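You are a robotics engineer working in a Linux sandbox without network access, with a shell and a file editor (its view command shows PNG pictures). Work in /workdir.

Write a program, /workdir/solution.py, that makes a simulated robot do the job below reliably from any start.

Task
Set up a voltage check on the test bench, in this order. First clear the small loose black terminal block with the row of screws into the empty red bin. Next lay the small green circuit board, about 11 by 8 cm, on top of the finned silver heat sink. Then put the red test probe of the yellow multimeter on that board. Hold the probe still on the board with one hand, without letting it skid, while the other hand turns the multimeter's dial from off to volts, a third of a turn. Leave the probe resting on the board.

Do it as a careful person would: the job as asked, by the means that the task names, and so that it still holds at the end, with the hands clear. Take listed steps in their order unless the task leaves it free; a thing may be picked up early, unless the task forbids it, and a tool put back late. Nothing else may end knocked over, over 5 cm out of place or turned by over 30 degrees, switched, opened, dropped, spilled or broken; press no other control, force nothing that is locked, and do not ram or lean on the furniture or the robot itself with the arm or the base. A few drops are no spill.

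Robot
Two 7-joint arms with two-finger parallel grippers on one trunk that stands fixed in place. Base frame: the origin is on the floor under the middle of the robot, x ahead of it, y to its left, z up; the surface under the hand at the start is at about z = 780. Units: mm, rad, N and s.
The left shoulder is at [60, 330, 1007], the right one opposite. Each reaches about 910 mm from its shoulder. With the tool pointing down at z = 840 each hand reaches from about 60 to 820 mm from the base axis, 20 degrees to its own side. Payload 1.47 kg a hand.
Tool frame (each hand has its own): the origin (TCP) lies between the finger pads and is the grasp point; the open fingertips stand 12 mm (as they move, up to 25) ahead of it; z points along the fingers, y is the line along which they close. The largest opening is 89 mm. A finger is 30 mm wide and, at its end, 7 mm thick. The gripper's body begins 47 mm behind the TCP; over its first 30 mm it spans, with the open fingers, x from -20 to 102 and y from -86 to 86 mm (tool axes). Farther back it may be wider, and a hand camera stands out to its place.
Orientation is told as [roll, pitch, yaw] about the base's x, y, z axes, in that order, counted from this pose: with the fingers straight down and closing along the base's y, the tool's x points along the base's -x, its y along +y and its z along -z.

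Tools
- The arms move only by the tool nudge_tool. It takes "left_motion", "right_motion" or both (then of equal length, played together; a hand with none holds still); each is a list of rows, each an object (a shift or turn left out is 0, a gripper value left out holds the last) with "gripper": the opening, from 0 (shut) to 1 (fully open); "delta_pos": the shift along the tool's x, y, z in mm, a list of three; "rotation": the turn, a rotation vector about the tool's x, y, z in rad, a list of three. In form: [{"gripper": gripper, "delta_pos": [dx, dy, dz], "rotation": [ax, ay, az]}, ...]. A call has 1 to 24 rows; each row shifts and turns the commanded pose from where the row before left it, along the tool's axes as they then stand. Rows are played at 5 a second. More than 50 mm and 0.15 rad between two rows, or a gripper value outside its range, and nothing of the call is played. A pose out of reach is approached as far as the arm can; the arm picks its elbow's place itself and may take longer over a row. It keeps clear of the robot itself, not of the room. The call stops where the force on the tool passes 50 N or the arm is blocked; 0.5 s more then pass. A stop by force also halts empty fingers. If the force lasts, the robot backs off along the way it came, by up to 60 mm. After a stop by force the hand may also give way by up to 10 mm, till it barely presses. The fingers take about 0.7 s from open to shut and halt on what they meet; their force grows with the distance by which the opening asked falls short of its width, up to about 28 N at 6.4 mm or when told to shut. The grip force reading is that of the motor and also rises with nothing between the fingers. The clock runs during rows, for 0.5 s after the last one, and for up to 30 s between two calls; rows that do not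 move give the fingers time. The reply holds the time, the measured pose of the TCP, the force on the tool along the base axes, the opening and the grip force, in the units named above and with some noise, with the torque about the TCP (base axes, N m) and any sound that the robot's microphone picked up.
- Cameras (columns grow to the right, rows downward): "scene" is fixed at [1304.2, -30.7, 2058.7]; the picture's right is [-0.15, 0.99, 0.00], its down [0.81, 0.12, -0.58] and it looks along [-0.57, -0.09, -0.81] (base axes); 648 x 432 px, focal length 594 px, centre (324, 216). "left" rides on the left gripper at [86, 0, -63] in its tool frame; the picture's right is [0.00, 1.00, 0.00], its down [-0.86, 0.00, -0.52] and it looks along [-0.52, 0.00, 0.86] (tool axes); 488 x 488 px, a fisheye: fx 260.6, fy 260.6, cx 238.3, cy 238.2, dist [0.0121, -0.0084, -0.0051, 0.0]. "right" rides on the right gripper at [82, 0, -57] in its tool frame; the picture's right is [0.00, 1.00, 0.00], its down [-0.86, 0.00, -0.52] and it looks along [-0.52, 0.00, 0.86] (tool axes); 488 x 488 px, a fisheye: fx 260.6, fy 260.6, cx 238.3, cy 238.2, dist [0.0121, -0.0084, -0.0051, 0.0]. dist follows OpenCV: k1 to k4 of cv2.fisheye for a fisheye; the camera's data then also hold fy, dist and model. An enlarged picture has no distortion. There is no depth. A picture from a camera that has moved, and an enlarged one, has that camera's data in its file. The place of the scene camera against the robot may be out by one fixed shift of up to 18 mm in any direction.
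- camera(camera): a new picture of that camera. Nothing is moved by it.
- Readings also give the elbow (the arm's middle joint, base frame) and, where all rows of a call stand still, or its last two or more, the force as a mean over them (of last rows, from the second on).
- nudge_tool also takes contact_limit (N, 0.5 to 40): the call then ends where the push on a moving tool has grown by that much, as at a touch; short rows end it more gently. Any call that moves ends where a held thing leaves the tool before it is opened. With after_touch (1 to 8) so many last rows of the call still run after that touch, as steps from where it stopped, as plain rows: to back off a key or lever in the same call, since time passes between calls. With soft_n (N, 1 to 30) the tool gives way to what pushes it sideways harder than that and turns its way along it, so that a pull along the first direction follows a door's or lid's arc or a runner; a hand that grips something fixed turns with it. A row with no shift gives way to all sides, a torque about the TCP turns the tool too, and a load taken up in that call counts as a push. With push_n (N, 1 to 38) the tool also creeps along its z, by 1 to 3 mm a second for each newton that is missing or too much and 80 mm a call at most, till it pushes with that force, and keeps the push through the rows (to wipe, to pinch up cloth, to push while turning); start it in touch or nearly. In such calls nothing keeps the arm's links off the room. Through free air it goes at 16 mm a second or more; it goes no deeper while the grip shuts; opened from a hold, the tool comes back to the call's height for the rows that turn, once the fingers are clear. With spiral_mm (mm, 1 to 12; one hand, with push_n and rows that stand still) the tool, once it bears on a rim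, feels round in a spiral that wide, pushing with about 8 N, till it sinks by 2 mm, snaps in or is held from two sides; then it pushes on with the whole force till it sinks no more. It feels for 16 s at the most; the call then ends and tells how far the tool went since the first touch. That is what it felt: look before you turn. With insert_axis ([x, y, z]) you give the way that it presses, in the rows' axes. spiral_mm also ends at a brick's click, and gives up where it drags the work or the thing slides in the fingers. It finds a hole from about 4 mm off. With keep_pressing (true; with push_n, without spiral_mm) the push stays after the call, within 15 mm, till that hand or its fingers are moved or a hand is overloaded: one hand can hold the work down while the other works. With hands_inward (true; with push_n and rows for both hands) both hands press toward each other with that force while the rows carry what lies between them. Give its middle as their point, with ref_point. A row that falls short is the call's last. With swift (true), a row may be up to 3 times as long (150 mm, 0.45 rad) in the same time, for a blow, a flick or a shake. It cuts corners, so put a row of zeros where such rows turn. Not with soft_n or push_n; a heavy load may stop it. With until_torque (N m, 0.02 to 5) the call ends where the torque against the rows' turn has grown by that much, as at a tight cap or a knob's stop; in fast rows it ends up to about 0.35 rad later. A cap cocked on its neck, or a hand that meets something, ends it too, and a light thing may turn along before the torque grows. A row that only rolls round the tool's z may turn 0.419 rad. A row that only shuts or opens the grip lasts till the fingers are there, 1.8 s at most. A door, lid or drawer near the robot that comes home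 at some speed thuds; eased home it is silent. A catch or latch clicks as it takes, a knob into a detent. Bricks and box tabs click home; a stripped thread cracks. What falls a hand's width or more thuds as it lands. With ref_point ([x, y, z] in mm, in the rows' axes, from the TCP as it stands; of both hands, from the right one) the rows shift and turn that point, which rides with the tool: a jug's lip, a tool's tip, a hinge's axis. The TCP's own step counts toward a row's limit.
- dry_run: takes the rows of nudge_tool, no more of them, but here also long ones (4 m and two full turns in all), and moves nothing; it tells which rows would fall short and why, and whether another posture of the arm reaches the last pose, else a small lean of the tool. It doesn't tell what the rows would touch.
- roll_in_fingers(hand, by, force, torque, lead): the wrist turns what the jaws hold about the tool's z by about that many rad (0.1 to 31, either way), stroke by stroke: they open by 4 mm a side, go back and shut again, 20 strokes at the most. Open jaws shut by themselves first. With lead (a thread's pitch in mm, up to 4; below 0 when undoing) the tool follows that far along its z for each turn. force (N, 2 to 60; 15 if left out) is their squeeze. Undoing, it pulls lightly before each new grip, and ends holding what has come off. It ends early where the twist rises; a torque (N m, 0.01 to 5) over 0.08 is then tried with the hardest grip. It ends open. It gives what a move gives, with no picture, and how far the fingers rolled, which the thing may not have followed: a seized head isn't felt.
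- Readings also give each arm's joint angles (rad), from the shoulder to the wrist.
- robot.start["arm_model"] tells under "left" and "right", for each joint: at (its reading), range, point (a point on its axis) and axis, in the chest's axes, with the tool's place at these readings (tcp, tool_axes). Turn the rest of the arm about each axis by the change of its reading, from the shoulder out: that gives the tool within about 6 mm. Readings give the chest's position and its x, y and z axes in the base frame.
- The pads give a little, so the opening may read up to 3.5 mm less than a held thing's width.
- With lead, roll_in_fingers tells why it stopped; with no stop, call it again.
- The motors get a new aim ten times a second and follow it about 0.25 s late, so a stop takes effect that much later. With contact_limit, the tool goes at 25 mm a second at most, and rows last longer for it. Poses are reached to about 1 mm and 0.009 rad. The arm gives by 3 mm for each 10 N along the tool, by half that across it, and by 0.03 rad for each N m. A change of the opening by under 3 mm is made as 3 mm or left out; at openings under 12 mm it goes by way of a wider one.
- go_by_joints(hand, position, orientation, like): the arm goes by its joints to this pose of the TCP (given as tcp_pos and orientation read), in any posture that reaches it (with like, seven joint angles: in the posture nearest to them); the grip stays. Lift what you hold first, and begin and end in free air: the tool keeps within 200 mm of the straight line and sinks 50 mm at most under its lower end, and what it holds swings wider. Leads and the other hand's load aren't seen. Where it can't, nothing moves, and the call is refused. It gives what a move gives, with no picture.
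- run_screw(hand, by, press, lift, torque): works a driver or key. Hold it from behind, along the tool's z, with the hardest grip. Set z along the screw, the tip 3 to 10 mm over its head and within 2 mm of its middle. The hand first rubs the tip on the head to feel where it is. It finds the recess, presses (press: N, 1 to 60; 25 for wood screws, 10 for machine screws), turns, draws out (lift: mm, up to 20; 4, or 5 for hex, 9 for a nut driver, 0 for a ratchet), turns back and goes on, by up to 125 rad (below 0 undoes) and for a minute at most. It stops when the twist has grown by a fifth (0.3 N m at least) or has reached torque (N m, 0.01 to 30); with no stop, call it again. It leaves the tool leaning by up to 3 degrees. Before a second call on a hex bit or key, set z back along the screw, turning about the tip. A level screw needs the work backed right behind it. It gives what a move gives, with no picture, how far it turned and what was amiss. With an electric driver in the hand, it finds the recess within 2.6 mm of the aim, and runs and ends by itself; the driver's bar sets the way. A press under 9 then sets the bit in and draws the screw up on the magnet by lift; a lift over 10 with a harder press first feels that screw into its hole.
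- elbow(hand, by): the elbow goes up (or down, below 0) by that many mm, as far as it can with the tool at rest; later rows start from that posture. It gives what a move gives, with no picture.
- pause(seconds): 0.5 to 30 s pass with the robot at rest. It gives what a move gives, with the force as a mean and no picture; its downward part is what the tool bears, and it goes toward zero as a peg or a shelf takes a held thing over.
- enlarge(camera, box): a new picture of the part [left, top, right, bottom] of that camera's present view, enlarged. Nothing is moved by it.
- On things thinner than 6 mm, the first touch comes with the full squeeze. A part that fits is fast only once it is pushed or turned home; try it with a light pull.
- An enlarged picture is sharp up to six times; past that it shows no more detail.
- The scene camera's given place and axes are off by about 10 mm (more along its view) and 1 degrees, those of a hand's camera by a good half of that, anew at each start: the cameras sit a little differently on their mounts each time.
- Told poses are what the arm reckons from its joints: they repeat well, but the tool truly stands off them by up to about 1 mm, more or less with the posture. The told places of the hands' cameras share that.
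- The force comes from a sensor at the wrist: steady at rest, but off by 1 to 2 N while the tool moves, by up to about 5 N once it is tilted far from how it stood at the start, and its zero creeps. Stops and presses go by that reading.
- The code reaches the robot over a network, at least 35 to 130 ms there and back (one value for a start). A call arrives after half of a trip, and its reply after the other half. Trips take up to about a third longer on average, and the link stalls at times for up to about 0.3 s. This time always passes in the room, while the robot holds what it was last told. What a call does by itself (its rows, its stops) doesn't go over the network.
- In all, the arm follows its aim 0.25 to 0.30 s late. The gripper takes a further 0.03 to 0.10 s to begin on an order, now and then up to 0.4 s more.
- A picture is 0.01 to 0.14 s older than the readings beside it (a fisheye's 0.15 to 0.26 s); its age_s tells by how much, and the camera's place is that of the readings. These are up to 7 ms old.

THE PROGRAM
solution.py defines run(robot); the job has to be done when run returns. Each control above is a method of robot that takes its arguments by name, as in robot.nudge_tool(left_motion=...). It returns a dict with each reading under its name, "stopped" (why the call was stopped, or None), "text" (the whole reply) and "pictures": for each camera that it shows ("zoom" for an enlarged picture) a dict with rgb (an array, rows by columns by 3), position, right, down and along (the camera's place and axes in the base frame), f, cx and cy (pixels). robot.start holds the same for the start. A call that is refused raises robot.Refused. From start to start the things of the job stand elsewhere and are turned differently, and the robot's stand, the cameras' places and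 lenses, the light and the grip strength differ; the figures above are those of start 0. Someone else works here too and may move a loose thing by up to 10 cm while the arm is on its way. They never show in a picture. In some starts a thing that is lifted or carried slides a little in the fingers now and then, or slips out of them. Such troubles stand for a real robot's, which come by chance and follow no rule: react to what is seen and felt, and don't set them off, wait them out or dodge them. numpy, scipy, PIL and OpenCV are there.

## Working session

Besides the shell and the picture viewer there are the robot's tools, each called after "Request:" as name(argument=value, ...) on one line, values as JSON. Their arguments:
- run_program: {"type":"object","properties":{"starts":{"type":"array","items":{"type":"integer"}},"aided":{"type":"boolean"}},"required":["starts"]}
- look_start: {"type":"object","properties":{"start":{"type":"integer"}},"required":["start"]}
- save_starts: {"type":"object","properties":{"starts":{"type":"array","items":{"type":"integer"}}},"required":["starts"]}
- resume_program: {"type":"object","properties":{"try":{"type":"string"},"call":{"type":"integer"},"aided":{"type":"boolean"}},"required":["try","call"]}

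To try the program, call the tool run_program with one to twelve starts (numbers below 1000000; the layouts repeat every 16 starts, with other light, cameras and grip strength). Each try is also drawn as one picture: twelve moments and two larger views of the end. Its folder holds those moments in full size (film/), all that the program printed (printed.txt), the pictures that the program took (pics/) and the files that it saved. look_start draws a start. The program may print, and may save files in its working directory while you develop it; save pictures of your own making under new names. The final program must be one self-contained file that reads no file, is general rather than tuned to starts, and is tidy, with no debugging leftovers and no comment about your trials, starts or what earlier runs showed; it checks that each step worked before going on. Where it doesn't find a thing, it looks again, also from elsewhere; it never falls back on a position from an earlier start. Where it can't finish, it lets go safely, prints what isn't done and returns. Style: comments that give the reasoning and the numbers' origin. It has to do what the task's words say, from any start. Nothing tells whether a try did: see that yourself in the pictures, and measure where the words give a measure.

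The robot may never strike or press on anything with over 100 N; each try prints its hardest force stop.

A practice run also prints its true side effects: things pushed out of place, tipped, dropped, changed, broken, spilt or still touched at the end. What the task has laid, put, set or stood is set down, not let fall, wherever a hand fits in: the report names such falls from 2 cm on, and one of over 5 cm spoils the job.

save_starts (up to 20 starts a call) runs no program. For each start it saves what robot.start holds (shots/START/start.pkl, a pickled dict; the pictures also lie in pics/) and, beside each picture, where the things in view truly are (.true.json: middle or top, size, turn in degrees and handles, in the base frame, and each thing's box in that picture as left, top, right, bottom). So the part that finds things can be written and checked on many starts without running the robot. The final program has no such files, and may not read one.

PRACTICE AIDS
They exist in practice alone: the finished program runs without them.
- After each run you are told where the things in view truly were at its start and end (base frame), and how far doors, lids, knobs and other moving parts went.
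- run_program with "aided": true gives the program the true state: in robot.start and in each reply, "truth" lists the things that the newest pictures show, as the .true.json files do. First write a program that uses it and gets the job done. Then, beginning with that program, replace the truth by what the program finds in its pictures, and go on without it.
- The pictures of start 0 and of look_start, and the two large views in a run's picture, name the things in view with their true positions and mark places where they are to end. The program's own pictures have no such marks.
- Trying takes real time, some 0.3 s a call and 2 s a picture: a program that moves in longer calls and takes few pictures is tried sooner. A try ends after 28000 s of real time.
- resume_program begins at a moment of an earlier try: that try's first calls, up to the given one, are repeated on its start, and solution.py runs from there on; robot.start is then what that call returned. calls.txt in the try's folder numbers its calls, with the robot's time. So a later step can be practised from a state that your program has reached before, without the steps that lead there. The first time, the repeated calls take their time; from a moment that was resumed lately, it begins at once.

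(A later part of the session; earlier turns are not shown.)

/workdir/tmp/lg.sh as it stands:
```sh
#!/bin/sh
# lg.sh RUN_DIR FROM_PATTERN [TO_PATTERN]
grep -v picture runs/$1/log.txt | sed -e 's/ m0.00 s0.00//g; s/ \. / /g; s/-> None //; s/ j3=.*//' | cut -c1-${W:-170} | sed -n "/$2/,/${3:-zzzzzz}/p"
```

Request:
run_program(starts=[337,341,345,349], aided=true)

```text
start 337: the program ran to its end; ended at 97 s after 41 calls; force stops 0; side effects: none; picture: runs/032_start337/film.png
truly, at the start (base frame, mm): terminal block middle [846.0, -384.0, 792.0], turned 166.0 degrees; red reject bin top [552.0, -609.0, 784.0], turned -22.0 degrees; control board middle [670.0, -260.0, 790.0], turned 0.0 degrees; heat sink middle [475.0, -200.0, 798.0], turned -34.0 degrees; test probe middle [477.0, 15.0, 787.0], turned 86.0 degrees; multimeter dial middle [513.0, 220.0, 833.0], turned to 0.0 degrees (shut 0.0, open 240.0); load bank handwheel middle [590.0, 83.0, 828.0], turned to 0.0 degrees (shut 0.0, open 180.0); parts bin middle [552.0, -609.0, 817.0], turned -22.0 degrees; test probe middle [564.0, -76.0, 787.0], turned -85.0 degrees; multimeter middle [528.0, 224.0, 800.0], turned -78.0 degrees
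truly, at the end (base frame, mm): terminal block middle [846.0, -384.0, 792.0], turned 166.0 degrees; red reject bin top [552.0, -609.0, 784.0], turned -22.0 degrees; control board middle [670.0, -260.0, 790.0], turned 0.0 degrees; heat sink middle [475.0, -200.0, 798.0], turned -34.0 degrees; test probe middle [650.0, 74.0, 787.0], turned 108.0 degrees; multimeter dial middle [513.0, 220.0, 833.0], turned to 0.0 degrees (shut 0.0, open 240.0); load bank handwheel middle [590.0, 83.0, 828.0], turned to 0.2 degrees (shut 0.0, open 180.0); scope lead middle [853.0, -11.0, 919.0]; test probe middle [564.0, -76.0, 787.0], turned -85.0 degrees; hook-up wire middle [783.0, -71.0, 783.0]; scope probe middle [668.0, -154.0, 787.0], turned -84.0 degrees; sense lead middle [907.0, 58.0, 891.0]; bench breaker lever middle [700.0, 246.0, 877.0], turned to 60.0 degrees (shut 0.0, open 60.0); multimeter middle [528.0, 224.0, 800.0], turned -78.0 degrees; meter box power switch middle [944.0, -12.0, 1100.0], turned to 60.0 degrees (shut 0.0, open 60.0); probe lead middle [445.0, 39.0, 711.0]
truly, parts that move: multimeter dial turns from 0 (shut) to 240 (open) degrees: 0 at the start, 0 to 0 on the way, 0 at the end; load bank handwheel turns from 0 (shut) to 180 (open) degrees: 0 at the start, 0 to 0.2 on the way, 0.2 at the end; bench breaker lever turns from 0 (shut) to 60 (open) degrees: 60 at the start, 60 to 60 on the way, 60 at the end; meter box range dial turns from 0 (shut) to 240 (open) degrees: 0 at the start, 0 to 0 on the way, 0 at the end; meter box power switch turns from 0 (shut) to 60 (open) degrees: 60 at the start, 60 to 60 on the way, 60 at the end
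Traceback (most recent call last):
  File "solution.py", line 1839, in run
    try: _run(_Spy(robot))
         ~~~~^^^^^^^^^^^^^
  File "solution.py", line 1738, in run
    job = Job(robot)
  File "solution.py", line 1895, in Job
    old = _tuck(robot); job = Job(robot); job.first_views = []
  File "solution.py", line 1888, in _tuck
    arm.feel(arm.pose.moved(45 * e), 4, force=3); arm.go(arm.pose.moved(-15 * e), step=10); arm.go(arm.pose.moved(150 * UP), opening=FULL_OPENING)
                                                                                            ~~~~~~^^^^^^^^^^^^^^^^^^^^^^^^^^^^^^^^^^^^^^^^^^^^^^^^
  File "solution.py", line 841, in go
    raise Setback(f"the {self.hand} arm didn't get where it should ({stopped or 'out of reach'})")
<run_path>.Setback: the right arm didn't get where it should (out of reach)

t=97 calls=41 pics=11 cpu=18

start 341: the program ran to its end; ended at 207 s after 91 calls; force stops 0; side effects: none; picture: runs/032_start341/film.png
truly, at the start (base frame, mm): terminal block middle [725.0, -166.0, 792.0], turned 49.0 degrees; red reject bin top [454.0, -438.0, 784.0], turned 127.0 degrees; control board middle [620.0, -210.0, 790.0], turned 0.0 degrees; heat sink middle [485.0, -189.0, 798.0], turned 36.0 degrees; test probe middle [390.0, 13.0, 787.0], turned -117.0 degrees; multimeter dial middle [463.0, 270.0, 833.0], turned to 0.0 degrees (shut 0.0, open 240.0); load bank handwheel middle [540.0, 133.0, 828.0], turned to 0.0 degrees (shut 0.0, open 180.0); test probe middle [514.0, -26.0, 787.0], turned -85.0 degrees; multimeter middle [478.0, 274.0, 800.0], turned -78.0 degrees; bench breaker lever middle [650.0, 296.0, 877.0], turned to 60.0 degrees (shut 0.0, open 60.0); probe lead middle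 [367.0, 169.0, 693.0]; scope probe middle [618.0, -106.0, 787.0], turned -82.0 degrees
truly, at the end (base frame, mm): terminal block middle [725.0, -166.0, 792.0], turned 49.0 degrees; red reject bin top [454.0, -438.0, 784.0], turned 127.0 degrees; control board middle [620.0, -210.0, 790.0], turned 0.0 degrees; heat sink middle [485.0, -189.0, 798.0], turned 36.0 degrees; test probe middle [624.0, -218.0, 807.0], turned -47.0 degrees; multimeter dial middle [463.0, 270.0, 833.0], turned to 0.0 degrees (shut 0.0, open 240.0); parts bin middle [454.0, -438.0, 817.0], turned 127.0 degrees; bench breaker lever middle [650.0, 296.0, 877.0], turned to 60.0 degrees (shut 0.0, open 60.0); multimeter middle [478.0, 274.0, 800.0], turned -78.0 degrees; load bank handwheel middle [540.0, 133.0, 828.0], turned to 0.0 degrees (shut 0.0, open 180.0); bit case middle [680.0, 555.0, 794.0], turned -85.0 degrees; probe lead middle [371.0, 167.0, 697.0]; test probe middle [553.0, 30.0, 787.0], turned -82.0 degrees
truly, parts that move: multimeter dial turns from 0 (shut) to 240 (open) degrees: 0 at the start, 0 to 0 on the way, 0 at the end; load bank handwheel turns from 0 (shut) to 180 (open) degrees: 0 at the start, 0 to 0 on the way, 0 at the end; bench breaker lever turns from 0 (shut) to 60 (open) degrees: 60 at the start, 60 to 60 on the way, 60 at the end; meter box power switch turns from 0 (shut) to 60 (open) degrees: 60 at the start, 60 to 60 on the way, 60 at the end; meter box range dial turns from 0 (shut) to 240 (open) degrees: 0 at the start, 0 to 0 on the way, 0 at the end
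Done.
t=207 calls=91 pics=25 cpu=43

start 345: the program ran to its end; ended at 181 s after 88 calls; force stops 0; side effects: none; picture: runs/032_start345/film.png
truly, at the start (base frame, mm): terminal block middle [637.0, -252.0, 792.0], turned -39.0 degrees; red reject bin top [581.0, -441.0, 784.0], turned 5.0 degrees; control board middle [670.0, -160.0, 790.0], turned 0.0 degrees; heat sink middle [441.0, -65.0, 798.0], turned -168.0 degrees; test probe middle [457.0, 23.0, 787.0], turned -3.0 degrees; multimeter dial middle [513.0, 320.0, 833.0], turned to 0.0 degrees (shut 0.0, open 240.0); load bank handwheel middle [590.0, 183.0, 828.0], turned to 0.0 degrees (shut 0.0, open 180.0); test probe middle [564.0, 24.0, 787.0], turned -85.0 degrees; multimeter middle [528.0, 324.0, 800.0], turned -78.0 degrees
truly, at the end (base frame, mm): terminal block middle [637.0, -252.0, 792.0], turned -39.0 degrees; red reject bin top [581.0, -441.0, 784.0], turned 5.0 degrees; control board middle [671.0, -160.0, 790.0], turned 0.0 degrees; heat sink middle [441.0, -65.0, 798.0], turned -168.0 degrees; test probe middle [675.0, -166.0, 807.0], turned -47.0 degrees; multimeter dial middle [513.0, 320.0, 833.0], turned to 0.0 degrees (shut 0.0, open 240.0); multimeter middle [528.0, 324.0, 800.0], turned -78.0 degrees; parts bin middle [581.0, -441.0, 817.0], turned 5.0 degrees; bench breaker lever middle [700.0, 346.0, 877.0], turned to 60.0 degrees (shut 0.0, open 60.0); load bank handwheel middle [590.0, 183.0, 828.0], turned to 0.0 degrees (shut 0.0, open 180.0); probe lead middle [419.0, 217.0, 693.0]; test probe middle [565.0, 24.0, 787.0], turned -85.0 degrees; probe lead middle [430.0, 100.0, 711.0]
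truly, parts that move: multimeter dial turns from 0 (shut) to 240 (open) degrees: 0 at the start, 0 to 0 on the way, 0 at the end; load bank handwheel turns from 0 (shut) to 180 (open) degrees: 0 at the start, 0 to 0 on the way, 0 at the end; bench breaker lever turns from 0 (shut) to 60 (open) degrees: 60 at the start, 60 to 60 on the way, 60 at the end
Done.
t=181 calls=88 pics=25 cpu=36

start 349: the program ran to its end; ended at 58 s after 22 calls; force stops 0; side effects: none; picture: runs/032_start349/film.png
truly, at the start (base frame, mm): terminal block middle [788.0, -346.0, 792.0], turned -81.0 degrees; red reject bin top [480.0, -482.0, 784.0], turned 139.0 degrees; control board middle [637.0, -252.0, 790.0], turned -160.0 degrees; heat sink middle [426.0, -169.0, 798.0], turned 158.0 degrees; test probe middle [436.0, -35.0, 787.0], turned 91.0 degrees; multimeter dial middle [463.0, 270.0, 833.0], turned to 0.0 degrees (shut 0.0, open 240.0); load bank handwheel middle [540.0, 133.0, 828.0], turned to 0.0 degrees (shut 0.0, open 180.0); test probe middle [514.0, -26.0, 787.0], turned -85.0 degrees; parts bin middle [480.0, -482.0, 817.0], turned 139.0 degrees; multimeter middle [478.0, 274.0, 800.0], turned -78.0 degrees; bench breaker lever middle [650.0, 296.0, 877.0], turned to 60.0 degrees (shut 0.0, open 60.0)
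truly, at the end (base frame, mm): terminal block middle [788.0, -346.0, 792.0], turned -81.0 degrees; red reject bin top [480.0, -482.0, 784.0], turned 139.0 degrees; control board middle [637.0, -252.0, 790.0], turned -160.0 degrees; heat sink middle [426.0, -169.0, 798.0], turned 158.0 degrees; test probe middle [436.0, -35.0, 787.0], turned 91.0 degrees; multimeter dial middle [463.0, 270.0, 833.0], turned to 0.0 degrees (shut 0.0, open 240.0); parts bin middle [480.0, -482.0, 817.0], turned 139.0 degrees; bench breaker lever middle [650.0, 296.0, 877.0], turned to 60.0 degrees (shut 0.0, open 60.0); multimeter middle [478.0, 274.0, 800.0], turned -78.0 degrees; load bank handwheel middle [540.0, 133.0, 828.0], turned to 0.0 degrees (shut 0.0, open 180.0); bit case middle [680.0, 555.0, 794.0], turned -85.0 degrees; probe lead middle [367.0, 169.0, 693.0]
truly, parts that move: multimeter dial turns from 0 (shut) to 240 (open) degrees: 0 at the start, 0 to 0 on the way, 0 at the end; load bank handwheel turns from 0 (shut) to 180 (open) degrees: 0 at the start, 0 to 0 on the way, 0 at the end; bench breaker lever turns from 0 (shut) to 60 (open) degrees: 60 at the start, 60 to 60 on the way, 60 at the end; meter box power switch turns from 0 (shut) to 60 (open) degrees: 60 at the start, 60 to 60 on the way, 60 at the end; meter box range dial turns from 0 (shut) to 240 (open) degrees: 0 at the start, 0 to 0 on the way, 0 at the end
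Traceback (most recent call last):
  File "solution.py", line 1839, in run
    try: _run(_Spy(robot))
         ~~~~^^^^^^^^^^^^^
  File "solution.py", line 1738, in run
    job = Job(robot)
  File "solution.py", line 1895, in Job
    old = _tuck(robot); job = Job(robot); job.first_views = []
  File "solution.py", line 1878, in _tuck
    else: raise Setback("no place")
          ^^^^^^^^^^^^^^^^^^^^^^^^^
<run_path>.Setback: no place

t=58 calls=22 pics=8 cpu=158
```

```bash
cd /workdir && ls && ls runs | tail -20 && W=150 tmp/lg.sh 032_start341 TUCK | head -80
```

```text
build.sh
data
pics
runs
shots
solution.py
src
src_v1
src_v2
src_v3
src_v4
src_v5
src_v6
start0
tmp
028_start312
028_start313
028_start314
028_start315
030_start316
030_start317
030_start318
030_start319
030_start322
030_start324
030_start326
030_start328
031_start332
031_start333
031_start338
031_start344
032_start337
032_start341
032_start345
032_start349
  54.0 #22 TUCK probe(518,65,780,18) d -58 left G(t180 l0 s43 k0.0 o36)
  64.2 #24 find [probe left] -> probe(398,26,780,-117 m0.88 s1.00) TRUE [390, 13, 787] -117
  67.0 #26 confirm [probe left] -> True probe(397,26,780,-117 m0.85 s1.00)
  70.9 #28 feel [(417,65,807.8,63,-0) 4] -> False left at (416,64,807.7,64,0) o36.0 F[0.2 0.1 0.2]
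  72.5 #29 set_fingers [0] left at (416,64,808.2,64,0) o13.3 F[ 0.1 -0.2  0.1]
  72.5 #30 bare_share 0.00
  73.9 #31 lift [left] 
  83.7 #34 feel [(382,21,810.8,-162,-0) 5] -> False left at (382,21,811.4,-162,0) o13.3 F[ 0.  -0.1  0. ]
  88.3 #35 feel [(472,50,810.8,-162,-0) 5] -> False left at (473,51,811.3,-162,0) o13.3 F[-0.4 -0.2 -0.2]
  89.7 #36 set_fingers [22] left at (473,50,811.4,-162,0) o22.0 F[-0.1  0.1  0. ]
  92.7 #38 set_fingers [0] left at (440,40,818.6,-162,0) o0.0 F[ 0.  -0.2  0.1]
  96.0 #39 feel [(483,54,818.6,-162,0) 4] -> True left at (479,52,819.0,-162,0) o0.0 F[-0.3 -0.8  0.3]
 103.4 #42 TUCKED
 106.5 #45 unfold [] left
 107.3 #46 unfold [] right
 129.5 #57 unfold [] left
 140.2 #65 get_bearings [] block(722,-165,780,50 m0.42 s1.00) board(619,-211,780,-0 m0.65 s1.00) probe(497,65,780,16 m0.49 s1.00) bin(456,-442,780,37 
 140.2 #66 plan_move [probe [left right]] -> [P(3.2 right G(t0 l0 s-48 k0 o36) probe(614,-206,800,-47)) True] 
 159.7 #69 find [probe right] -> probe(496,65,780,15 m0.73 s1.00) TRUE [559, 16, 787] -81
 159.7 #70 plan_move [probe [right]] -> [P(3.4 right G(t180 l0 s43 k15 o44) probe(614,-206,800,-47)) True] 
 159.7 #70 drag_clear [right probe] -> False 
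 168.6 #73 confirm [probe right] -> True probe(495,65,780,15 m0.51 s1.00)
 172.4 #75 feel [(455,54,807.8,-150,-0) 4] -> False right at (455,54,807.8,-150,0) o43.7 F[ 0.3 -0.3 -0.1]
 174.0 #76 set_fingers [0] right at (455,54,807.5,-150,0) o13.3 F[ 0.  -0.6  0. ]
 174.0 #77 bare_share 0.00
 180.3 #79 feel [(379,-11,815.7,-150,0) 5] -> False right at (379,-10,816.3,-150,0) o13.3 F[ 0.  -0.4 -0.2]
 180.3 #79 lift [right] 
 184.6 #81 confirm [board right] -> True board(618,-211,780,-0 m0.81 s1.00)
 184.6 #81 aim [right board probe(614,-206,800,-47)] -> probe(613,-206,800,-47) 
 184.6 #81 set_down probe(613,-206,800,-47) G(t180 l0 s43 k15 o44) sag 75 z 827.8
 191.3 #83 feel [(584,-175,843.8,133,-0) 4] -> False right at (584,-174,842.9,133,-0) o12.7 F[-0.2 -0.4 -0.4]
 194.0 #84 feel [(584,-175,819.8,133,-0) 2] -> True right at (585,-175,827.5,133,-0) o12.7 F[-0.2 -0.3  0.3]
 195.4 #85 set_fingers [36] right at (585,-175,827.5,133,-0) o36.0 F[-0.2 -0.5 -0.1]
 198.0 #88 find [board right] -> board(620,-211,780,-1 m0.73 s1.00) TRUE [620, -210, 790] 0
 198.0 #89 find [probe right] -> probe(614,-208,800,-47 m0.85 s1.00) TRUE [553, 30, 787] -82
 206.8 #91 unfold [] right
```

```bash
cd /workdir && diff -ru src_v6 src; cat tmp/x_under.py
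```

```text
diff -ru src_v6/d_things.py src/d_things.py
--- src_v6/d_things.py	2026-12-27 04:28:16.978267905 +0000
+++ src/d_things.py	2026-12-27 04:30:00.603733784 +0000
@@ -306,8 +306,8 @@
     return np.mean(ground[:, 6:11].mean(1) * (1 - body))
 
 
-def lead_near(probe, view, red_bin):
-    """Points of the red lead, 1.5 mm apart, within 80 mm of the probe's middle."""
-    points = Grid(probe.foot[:2] - 80, probe.foot[:2] + 80, 1.5).at(probe.foot[2] + 5)
+def lead_near(probe, view, red_bin, radius):
+    """Points of the red lead, 1.5 mm apart, that near to the probe's middle."""
+    points = Grid(probe.foot[:2] - radius, probe.foot[:2] + radius, 1.5).at(probe.foot[2] + 5)
     red = view.colours[..., RED] * view.clear * view.beside(red_bin) * view.beside(probe, 2)
     return points[view.sample(red, points) > 0.5]
diff -ru src_v6/g_plan.py src/g_plan.py
--- src_v6/g_plan.py	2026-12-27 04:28:16.978322786 +0000
+++ src/g_plan.py	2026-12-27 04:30:00.604459655 +0000
@@ -230,6 +230,23 @@
     return cost(shift), start, shift
 
 
+def best_pull(arm, probe, lead, relief, front_edge):
+    """The same for drawing the probe out from under something by its lead, with the fingertips laid across that.
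+    The nearer to the probe they press, the less slack there is to take up."""
+    pulls = [(np.inf, None, None)]
+    for point in lead[::4]:
+        x, y, _ = point - probe.foot
+        heading = np.degrees(np.arctan2(y, x))
+        shift = probe.kind.size[0] * direction(heading)
+        if point[0] + min(shift[0], 0) < front_edge + 20 or probe.covers(point, 12):
+            continue
+        for turn in range(0, 360, 90):
+            start = Pose(point + tip_ahead(0) * UP, heading + turn)
+            brushing = max(hand_cost(arm, start.moved(t * shift + 2 * UP), 0, relief) for t in np.linspace(0, 1, 5))
+            pulls.append((brushing + np.hypot(x, y) / 40 + (turn % 180 == 0), start, shift))
+    return min(pulls, key=lambda pull: pull[0])
+
+
 def in_bin(things):
     """Places for the block on the bin's floor, the nearer its middle the better."""
     home = things[BIN]
diff -ru src_v6/h_job.py src/h_job.py
--- src_v6/h_job.py	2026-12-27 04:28:16.978386386 +0000
+++ src/h_job.py	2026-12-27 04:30:00.604619015 +0000
@@ -172,7 +172,7 @@
                 return self.things[kind]
         self.clutter.carve(views[-1], self.lying())
         if kind is PROBE:
-            lead = lead_near(self.things[kind], views[-1], self.things[BIN])
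+            lead = lead_near(self.things[kind], views[-1], self.things[BIN], 80)
             self.things[kind] = replace(self.things[kind], lead=lead)
         return self.things[kind]
 
@@ -291,6 +291,9 @@
         if tightness < 6:  # less is within the margins of the map
             return False
         cost, start, shift = best_drag(arm, thing, relief, self.clutter.front_edge)
+        if kind is PROBE and cost > 6:
+            lead = lead_near(thing, arm.last_view, self.things[BIN], 150)
+            cost, start, shift = best_pull(arm, thing, lead, relief, self.clutter.front_edge)
         if cost > tightness - 1:
             return False
         self.travel(arm, start.moved(25 * UP), 0)


# ---- practice harness: tucks the probe under the wheel, then starts the job afresh (probe step only, onto the board where it lies)
def _tuck(robot):
    job = Job(robot); job.get_bearings()
    rng = np.random.default_rng(int(abs(job.left.mount[0]) * 1e5))
    hub = np.array([*_STATE["truth"]["load bank handwheel"]["centre"][:2], BENCH])
    probe = job.things[PROBE]
    job.right.park(); job.left.park()
    for _ in range(2000):
        heading, d = rng.uniform(-40, 150), rng.choice([-1, 1]) * rng.uniform(38, 60)
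        e, n = direction(heading), direction(heading + 90)
        out = np.sqrt(85 ** 2 - max(0, abs(d) - 18) ** 2)
        end = Thing(PROBE, hub + d * n + (33 - out) * e, heading)
        begin = replace(end, foot=end.foot - 100 * e)
        relief = job.relief(but=PROBE)
        if begin.foot[0] < job.clutter.front_edge + 60 or relief.crowding(outline(begin) + 12 * UP) > 1.5: continue
        if job.things[METER].covers(outline(replace(end, foot=end.foot + 20 * e)), 8).any(): continue
        opts = [(hand_cost(a, g.pose(probe), 36, relief) + hand_cost(a, g.pose(begin), 36, relief) + a.strain(g.pose(end)) + abs(a.yaw_change(g.pose(probe), g.pose(end))) / 100, a, g)
                for a in job.arms for g in [Grip(PROBE, 180, 0, 43), Grip(PROBE, 0, 0, -43)] if abs(a.yaw_change(g.pose(begin), g.pose(end))) < 1]
        if opts and min(o[0] for o in opts) < 4: break
    else: raise Setback("no place")
    _, arm, grip = min(opts, key=lambda o: o[0])
    _log(f"TUCK {_fmt(end)} d {d:.0f} {arm.hand} {_fmt(grip)}")
    for _ in range(3):
        job.travel(arm, grip.pose(job.things[PROBE]).moved(HOVER * UP), grip.opening); job.find(PROBE, arm)
        try: job.take(arm, grip); job.lift(arm); job.travel(arm, grip.pose(begin).moved(60 * UP)); break
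        except Setback as s: job.recover(arm)
    arm.feel(grip.pose(begin).moved(3 * UP), 5, force=10)
    arm.feel(grip.pose(end).moved(3 * UP - 5 * e), 5, force=3)
    arm.grip = None; arm.set_fingers(22); arm.go(arm.pose.moved(-35 * e + 7 * UP), step=10); arm.set_fingers(0)
    arm.feel(arm.pose.moved(45 * e), 4, force=3); arm.go(arm.pose.moved(-15 * e), step=10); arm.go(arm.pose.moved(150 * UP), opening=FULL_OPENING)
    arm.park(); _log("TUCKED")
    return job
_Job = Job
def Job(robot):
    global Job
    Job = _Job
    old = _tuck(robot); job = Job(robot); job.first_views = []
    for new, was in zip(job.arms, old.arms): new.reply = robot.pause(seconds=0.5)
    return job
_to_do = _Job.to_do
_Job.to_do = lambda self: [s for s in _to_do(self) if "bench" in s[0] or "leave" in s[0]]
```

```bash
cd /workdir && cat src/a_head.py src/b_camera.py src/c_gripper.py
```

```text
"""Voltage check on the test bench: block into the bin, board onto the heat sink,
red probe onto the board, and the dial to volts while the probe is held there.

Both hands first photograph the bench. From these pictures the program calibrates their
cameras, finds the job's things by their looks and maps all else as obstacles. For each
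thing it then picks a hand, a grip and a place that keep clear of that map, looks again
just before gripping, sets the thing down by touch and looks where it has come to lie.
A step that fails, or comes undone later, is planned and done anew.

Units are mm, N and degrees unless a name says otherwise; places are in the base frame.
"""
from collections import Counter
from dataclasses import dataclass, field, replace
from functools import cache, cached_property
from itertools import combinations, cycle, product

import cv2
import numpy as np
from scipy import ndimage, optimize
from scipy.spatial.transform import Rotation

BENCH = 780.0  # height of the bench top, from the robot's description
UP = np.array([0.0, 0.0, 1.0])


def direction(degrees):
    return np.array([np.cos(np.radians(degrees)), np.sin(np.radians(degrees)), 0])


def wrap(degrees, period=360):
    return (degrees + period / 2) % period - period / 2


def rotation(yaw, pitch=0.0, roll=0.0):
    return Rotation.from_euler("ZYX", [yaw, pitch, roll], degrees=True).as_matrix()


def angles(axes):
    """Yaw, pitch and roll of a rotation matrix."""
    sines = [axes[1, 0], -axes[2, 0], axes[2, 1]]
    cosines = [axes[0, 0], np.hypot(*axes[2, 1:]), axes[2, 2]]
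    return np.degrees(np.arctan2(sines, cosines))


def ramp(value, zero, one):
    return np.clip((value - zero) / (one - zero), 0, 1)


def climb(score, start, steps):
    """The nearest maximum of `score`, sought with first steps of the given sizes; a size of 0 keeps that value."""
    ways = np.diag(steps)[np.flatnonzero(steps)]
    simplex = np.eye(len(ways) + 1, len(ways), -1)
    found = optimize.minimize(lambda u: -score(start + u @ ways), simplex[0], method="Nelder-Mead",
                              options=dict(initial_simplex=simplex, xatol=0.03, fatol=1e-4))
    return start + found.x @ ways


# ----------------------------------------------------------------------------- cameras

FISHEYE_EDGE = 1.05  # rad off its axis; the image circle ends just beyond


class Grid:
    """A level raster over the bench: rows run along x, columns along y."""

    def __init__(self, low, high, step):
        self.low, self.step = np.array(low, float), step
        axes = [np.arange(a, b, step) for a, b in zip(low, high)]
        self.xy = np.stack(np.meshgrid(*axes, indexing="ij"), -1).astype(np.float32)
        self.shape = self.xy.shape[:2]

    def at(self, z):
        return np.dstack([self.xy, np.full(self.shape, z, np.float32)])

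    def cell(self, xy):
        return (np.asarray(xy)[..., :2] - self.low) / self.step

    def place(self, cell):
        return self.low + np.asarray(cell) * self.step


class View:
    """One picture of a hand camera. `mount` is that camera's correction, shared by all its
    pictures: a shift (mm) and a rotation vector (rad) in the camera's axes. `load` is the
    thing in the hand, if any."""

    def __init__(self, picture, mount, tcp, tool_axes, opening, load=None):
        self.rgb = np.ascontiguousarray(picture["rgb"])
        self.mount, self.tcp, self.tool_axes, self.opening, self.load = mount, tcp, tool_axes, opening, load
        self.told_place = np.array(picture["position"], float)
        told = np.column_stack([picture[k] for k in ("right", "down", "along")])
        self.told_axes = Rotation.from_matrix(told).as_matrix()
        self.focal = np.array([picture["f"], picture.get("fy", picture["f"])])
        self.centre = np.array([picture["cx"], picture["cy"]])
        self.dist = picture["dist"] if picture.get("model") == "fisheye" else None

    def pose(self, mount=None):
        mount = self.mount if mount is None else mount
        return (self.told_place + self.told_axes @ mount[:3],
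                self.told_axes @ Rotation.from_rotvec(mount[3:]).as_matrix())

    def spread(self, angle):
        """How far from the picture's centre a ray at that angle lands, in focal lengths."""
        return np.tan(angle) if self.dist is None else angle * np.polyval([*self.dist[::-1], 1], angle ** 2)

    def project(self, points):
        """Pixels (column, row) of base-frame points."""
        place, axes = self.pose()
        q = (points - place) @ axes
        radius = np.hypot(q[..., 0], q[..., 1]) + 1e-9
        angle = np.arctan2(radius, q[..., 2])
        spread = self.spread(np.minimum(angle, 1.4))
        return (self.centre + self.focal * q[..., :2] * (spread / radius)[..., None]).astype(np.float32)

    def sample(self, image, points):
        """Values of a per-pixel image at base-frame points; zero outside the picture."""
        pixels = self.project(points).reshape(-1, 2)
        width = min(len(pixels), 4096)  # remap takes its list in the shape of a picture
        values = cv2.remap(image, np.resize(pixels, (-(-len(pixels) // width), width, 2)), None, cv2.INTER_LINEAR)
        return values.reshape(-1, *image.shape[2:])[:len(pixels)].reshape(points.shape[:-1] + image.shape[2:])

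    @cached_property
    def rays(self):
        """Direction of every second pixel, in the camera's axes."""
        rows, cols = self.rgb.shape[:2]
        flat = (np.dstack(np.meshgrid(np.arange(0, cols, 2), np.arange(0, rows, 2))) + 0.5 - self.centre) / self.focal
        spread = np.linalg.norm(flat, axis=-1) + 1e-9
        angles = np.linspace(0, 1.4, 141)
        angle = np.interp(spread, self.spread(angles), angles)
        return np.dstack([flat * (np.sin(angle) / spread)[..., None], np.cos(angle)])

    def per_pixel(self, per_ray):
        return cv2.resize(per_ray.astype(np.float32), self.rgb.shape[1::-1], interpolation=cv2.INTER_NEAREST)

    def misses(self, boxes, origin, axes, margin):
        """1 for the pixels that look past all these boxes, which are given in that frame."""
        eye, eye_axes = self.pose()
        eye, inverse, past = (eye - origin) @ axes, 1 / (self.rays @ (eye_axes.T @ axes) + 1e-12), True
        for low, high in boxes:
            a, b = (low - margin - eye) * inverse, (high + margin - eye) * inverse
            past &= np.maximum(np.minimum(a, b).max(-1), 0) > np.maximum(a, b).min(-1)
        return self.per_pixel(past)

    def beside(self, thing, margin=5):
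        """1 for the pixels that look past a thing."""
        return self.misses([thing.kind.box], thing.foot, thing.axes, margin)

    @cached_property
    def clear(self):
        """1 where the picture shows the room, 0 where the camera's own gripper or its load is."""
        return (self.per_pixel(self.rays[..., 2] > np.cos(FISHEYE_EDGE)) * (self.beside(self.load) if self.load else 1)
                * self.misses(gripper_boxes(self.opening, with_camera=False), self.tcp, self.tool_axes, 1))

    @cached_property
    def colours(self):
        """The colour classes as layers, and `clear` as the last one."""
        return np.dstack(colour_maps(self.rgb) + [self.clear]).astype(np.float32)


def fit_fingers(views):
    """Shifts the mount till the open fingers' known outline lies on their outline in the
    pictures. Returns the contrast found along it (about 0.5 when it fits)."""
    edges = [((-12, 44.4, 10.4), (10, 44.4, 10.4), (0, 0, 1)),  # from, to, outward; tool axes
             ((-15.3, 44.4, -22), (-15.3, 44.4, 8), (-1, 0, 0)),
             ((15, 51.6, -4), (15, 51.6, 8), (0, 1, 0)),
             ((15, 52.9, -25), (15, 52.9, -9), (0, 1, 0)),
             ((15, 46.5, 10.2), (15, 50, 10.2), (0, 0, 1))]
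    view, mirrors = views[0], np.array([[[1, 1, 1]], [[1, -1, 1]]])
    outline = (np.vstack([np.linspace(a, b, 8) for a, b, _ in edges]) * mirrors).reshape(-1, 3)
    outward = (np.repeat([n for _, _, n in edges], 8, axis=0) * mirrors).reshape(-1, 3)
    outline, outward = view.tcp + outline @ view.tool_axes.T, outward @ view.tool_axes.T
    # The black fingers stay put in every picture while the room behind them changes.
    light = np.mean([v.rgb.max(-1) for v in views], 0).astype(np.float32)
    light = np.minimum(light / np.median(light), 1)

    def contrast(shift, image, gap):
        view.mount[:3] = shift
        return float(np.mean(view.sample(image, outline + gap * outward) - view.sample(image, outline - gap * outward)))

    blurred = cv2.GaussianBlur(light, (0, 0), 3)
    steps = np.arange(-15, 16, 3.0)  # well over twice the mount's stated error
    shift = max(product(steps, steps, steps), key=lambda s: contrast(s, blurred, 3))
    for image, gap in ((blurred, 2.5), (cv2.GaussianBlur(light, (0, 0), 1), 0.8)):
        shift = climb(lambda s: contrast(s, image, gap), shift, [gap] * 3)
    return contrast(shift, light, 2.5)


def match_on_bench(first, second, grid, reach):
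    """Places where two views, both laid flat on the bench plane, show the same detail,
    at most `reach` cells apart."""
    flats, masks = [], []
    for view in (first, second):
        grey = cv2.cvtColor(view.rgb, cv2.COLOR_RGB2GRAY).astype(np.float32)
        flat = view.sample(grey, grid.at(BENCH))
        # Band-pass: grain and glare differ between views, scratches and edges don't.
        flats.append(cv2.GaussianBlur(flat, (0, 0), 0.8) - cv2.GaussianBlur(flat, (0, 0), 4))
        seen = view.sample(view.clear, grid.at(BENCH)) > 0.99
        near = np.linalg.norm(grid.xy - view.pose()[0][:2], axis=-1) < 380  # farther off, the view grazes
        masks.append(ndimage.binary_erosion(seen & near, iterations=14))
    half = 9
    both = masks[0] & masks[1]
    rim = half + reach + 1
    both[:rim] = both[-rim:] = both[:, :rim] = both[:, -rim:] = False
    corners = cv2.goodFeaturesToTrack(np.arcsinh(flats[0] / 3), 400, 0.005, 9,
                                      mask=both.astype(np.uint8), blockSize=9)
    pairs = []
    for col, row in np.zeros((0, 2), int) if corners is None else corners[:, 0].astype(int):
        patch = flats[0][row - half:row + half + 1, col - half:col + half + 1]
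        area = flats[1][row - rim + 1:row + rim, col - rim + 1:col + rim]
        score = cv2.matchTemplate(area, patch, cv2.TM_CCOEFF_NORMED)
        r, c = np.unravel_index(score.argmax(), score.shape)
        if score[r, c] > 0.72 and 0 < r < 2 * reach and 0 < c < 2 * reach:
            shift = [r - reach + peak_offset(score[r - 1:r + 2, c]),
                     c - reach + peak_offset(score[r, c - 1:c + 2])]
            pairs.append([grid.place([row, col]), grid.place(np.add([row, col], shift))])
    return np.array(pairs).reshape(-1, 2, 2)


def peak_offset(three):
    """Where the parabola through three samples peaks, counted from the middle one."""
    return 0.5 * (three[0] - three[2]) / min(three[0] - 2 * three[1] + three[2], -1e-9)


def calibrate(views, grid):
    """Finds the shared mount correction of a hand's views; False if the fingers don't show.

    The mount is off by several mm, about as much as the jaws clear the board by. The
    fingers pin the camera near the TCP. Its turn, which counts farther off, follows
    from details on the bench: they must land at the same place from every view.
    """
    mount = views[0].mount
    mount[:] = 0
    if fit_fingers(views) < 0.2:
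        return False

    def tcp_seen(guess):
        place, axes = views[0].pose(guess)
        return (views[0].tcp - place) @ axes

    anchor, sights = tcp_seen(mount), []
    for pair in combinations(views, 2):
        spots = match_on_bench(*pair, grid, 9)
        rays = [(np.c_[spots[:, k], np.full(len(spots), BENCH)] - view.pose()[0]) @ view.pose()[1]
                for k, view in enumerate(pair)]
        sights.append((pair, rays))

    def gaps(guess):
        """Per detail, the gap across and along the way that its height would shift it."""
        found = []
        for pair, rays in sights:
            hits, slopes = [], []
            for view, ray in zip(pair, rays):
                place, axes = view.pose(guess)
                ray = ray @ axes.T
                slopes.append(ray[:, :2] / ray[:, 2:])
                hits.append(place[:2] + slopes[-1] * (BENCH - place[2]))
            way, gap = slopes[0] - slopes[1], hits[0] - hits[1]
            way /= np.linalg.norm(way, axis=1, keepdims=True)
            found += [way[:, 0] * gap[:, 1] - way[:, 1] * gap[:, 0], 0.3 * (way * gap).sum(1)]
        return np.concatenate(found)

    def misfit(guess, scale):
        # Stray matches count little; the fingers are good to 0.3 mm, the mount's turn to 0.008 rad.
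        gap = gaps(guess) / scale
        return np.r_[0.5 * np.sign(gap) * np.sqrt(np.log1p(gap ** 2)),
                     (tcp_seen(guess) - anchor) / 0.3, guess[3:] / 0.008]

    for scale in (3, 1):
        mount[:] = optimize.least_squares(misfit, mount.copy(), x_scale=[1] * 3 + [0.01] * 3, args=(scale,)).x
    for view in views:
        view.__dict__.pop("clear", None)  # it was worked out with the mount as it was before
    return True


# ----------------------------------------------------------------------------- the hand's shape

FULL_OPENING = 88.8


def tip_ahead(opening):
    """How far the fingertips, which swing on arcs, stand ahead of the TCP, as measured at these openings."""
    return float(np.interp(opening, [0, 25, 44, 60, 75, FULL_OPENING], [24.2, 24.7, 23.6, 21.2, 17.1, 12.1]))


def gripper_boxes(opening, with_camera=True):
    """The hand as boxes (low corner, high corner) in tool axes, measured from its outline."""
    tip, gap = tip_ahead(opening), opening / 2
    knuckle = 0.36 * opening + 56
    right_side = [((-15, gap, tip - 8), (15, gap + 7, tip)),
                  ((-15, gap, tip - 42), (15, gap + 8, tip - 8)),
                  ((-9, gap, tip - 42), (9, gap + 14, tip - 8)),
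                  ((-15, gap - 3, tip - 52), (15, gap + 22, tip - 42)),
                  ((-15, gap - 12, tip - 62), (15, (gap + 22 + knuckle) / 2, tip - 52)),
                  ((-10, gap - 20, -90), (10, knuckle, tip - 62))]
    boxes = right_side + [((a[0], -b[1], a[2]), (b[0], -a[1], b[2])) for a, b in right_side]
    boxes += [((-21, -53, -80), (21, 53, -47)), ((-36, -54, -250), (34, 54, -80))]
    if with_camera:
        boxes += [((72, -17, -100), (112, 17, -47)), ((30, -8, -135), (80, 8, -85)),
                  ((-62, -55, -125), (-30, 55, -76))]
    return [(np.array(low, float), np.array(high, float)) for low, high in boxes]


def box_surface(low, high, step):
    """Points at most `step` apart all over a box's faces."""
    axes = [np.linspace(a, b, max(2, int(np.ceil((b - a) / step)) + 1)) for a, b in zip(low, high)]
    points = np.stack(np.meshgrid(*axes, indexing="ij"), -1).reshape(-1, 3)
    return points[((points == low) | (points == high)).any(1)]


@cache
def hand_surface(opening):
    """Points on the part of the hand that can meet things on the bench, in tool axes."""
    points = np.vstack([box_surface(low, high, 6 if high[2] > -45 else 10) for low, high in gripper_boxes(opening)])
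    return points[points[:, 2] > -190]
```

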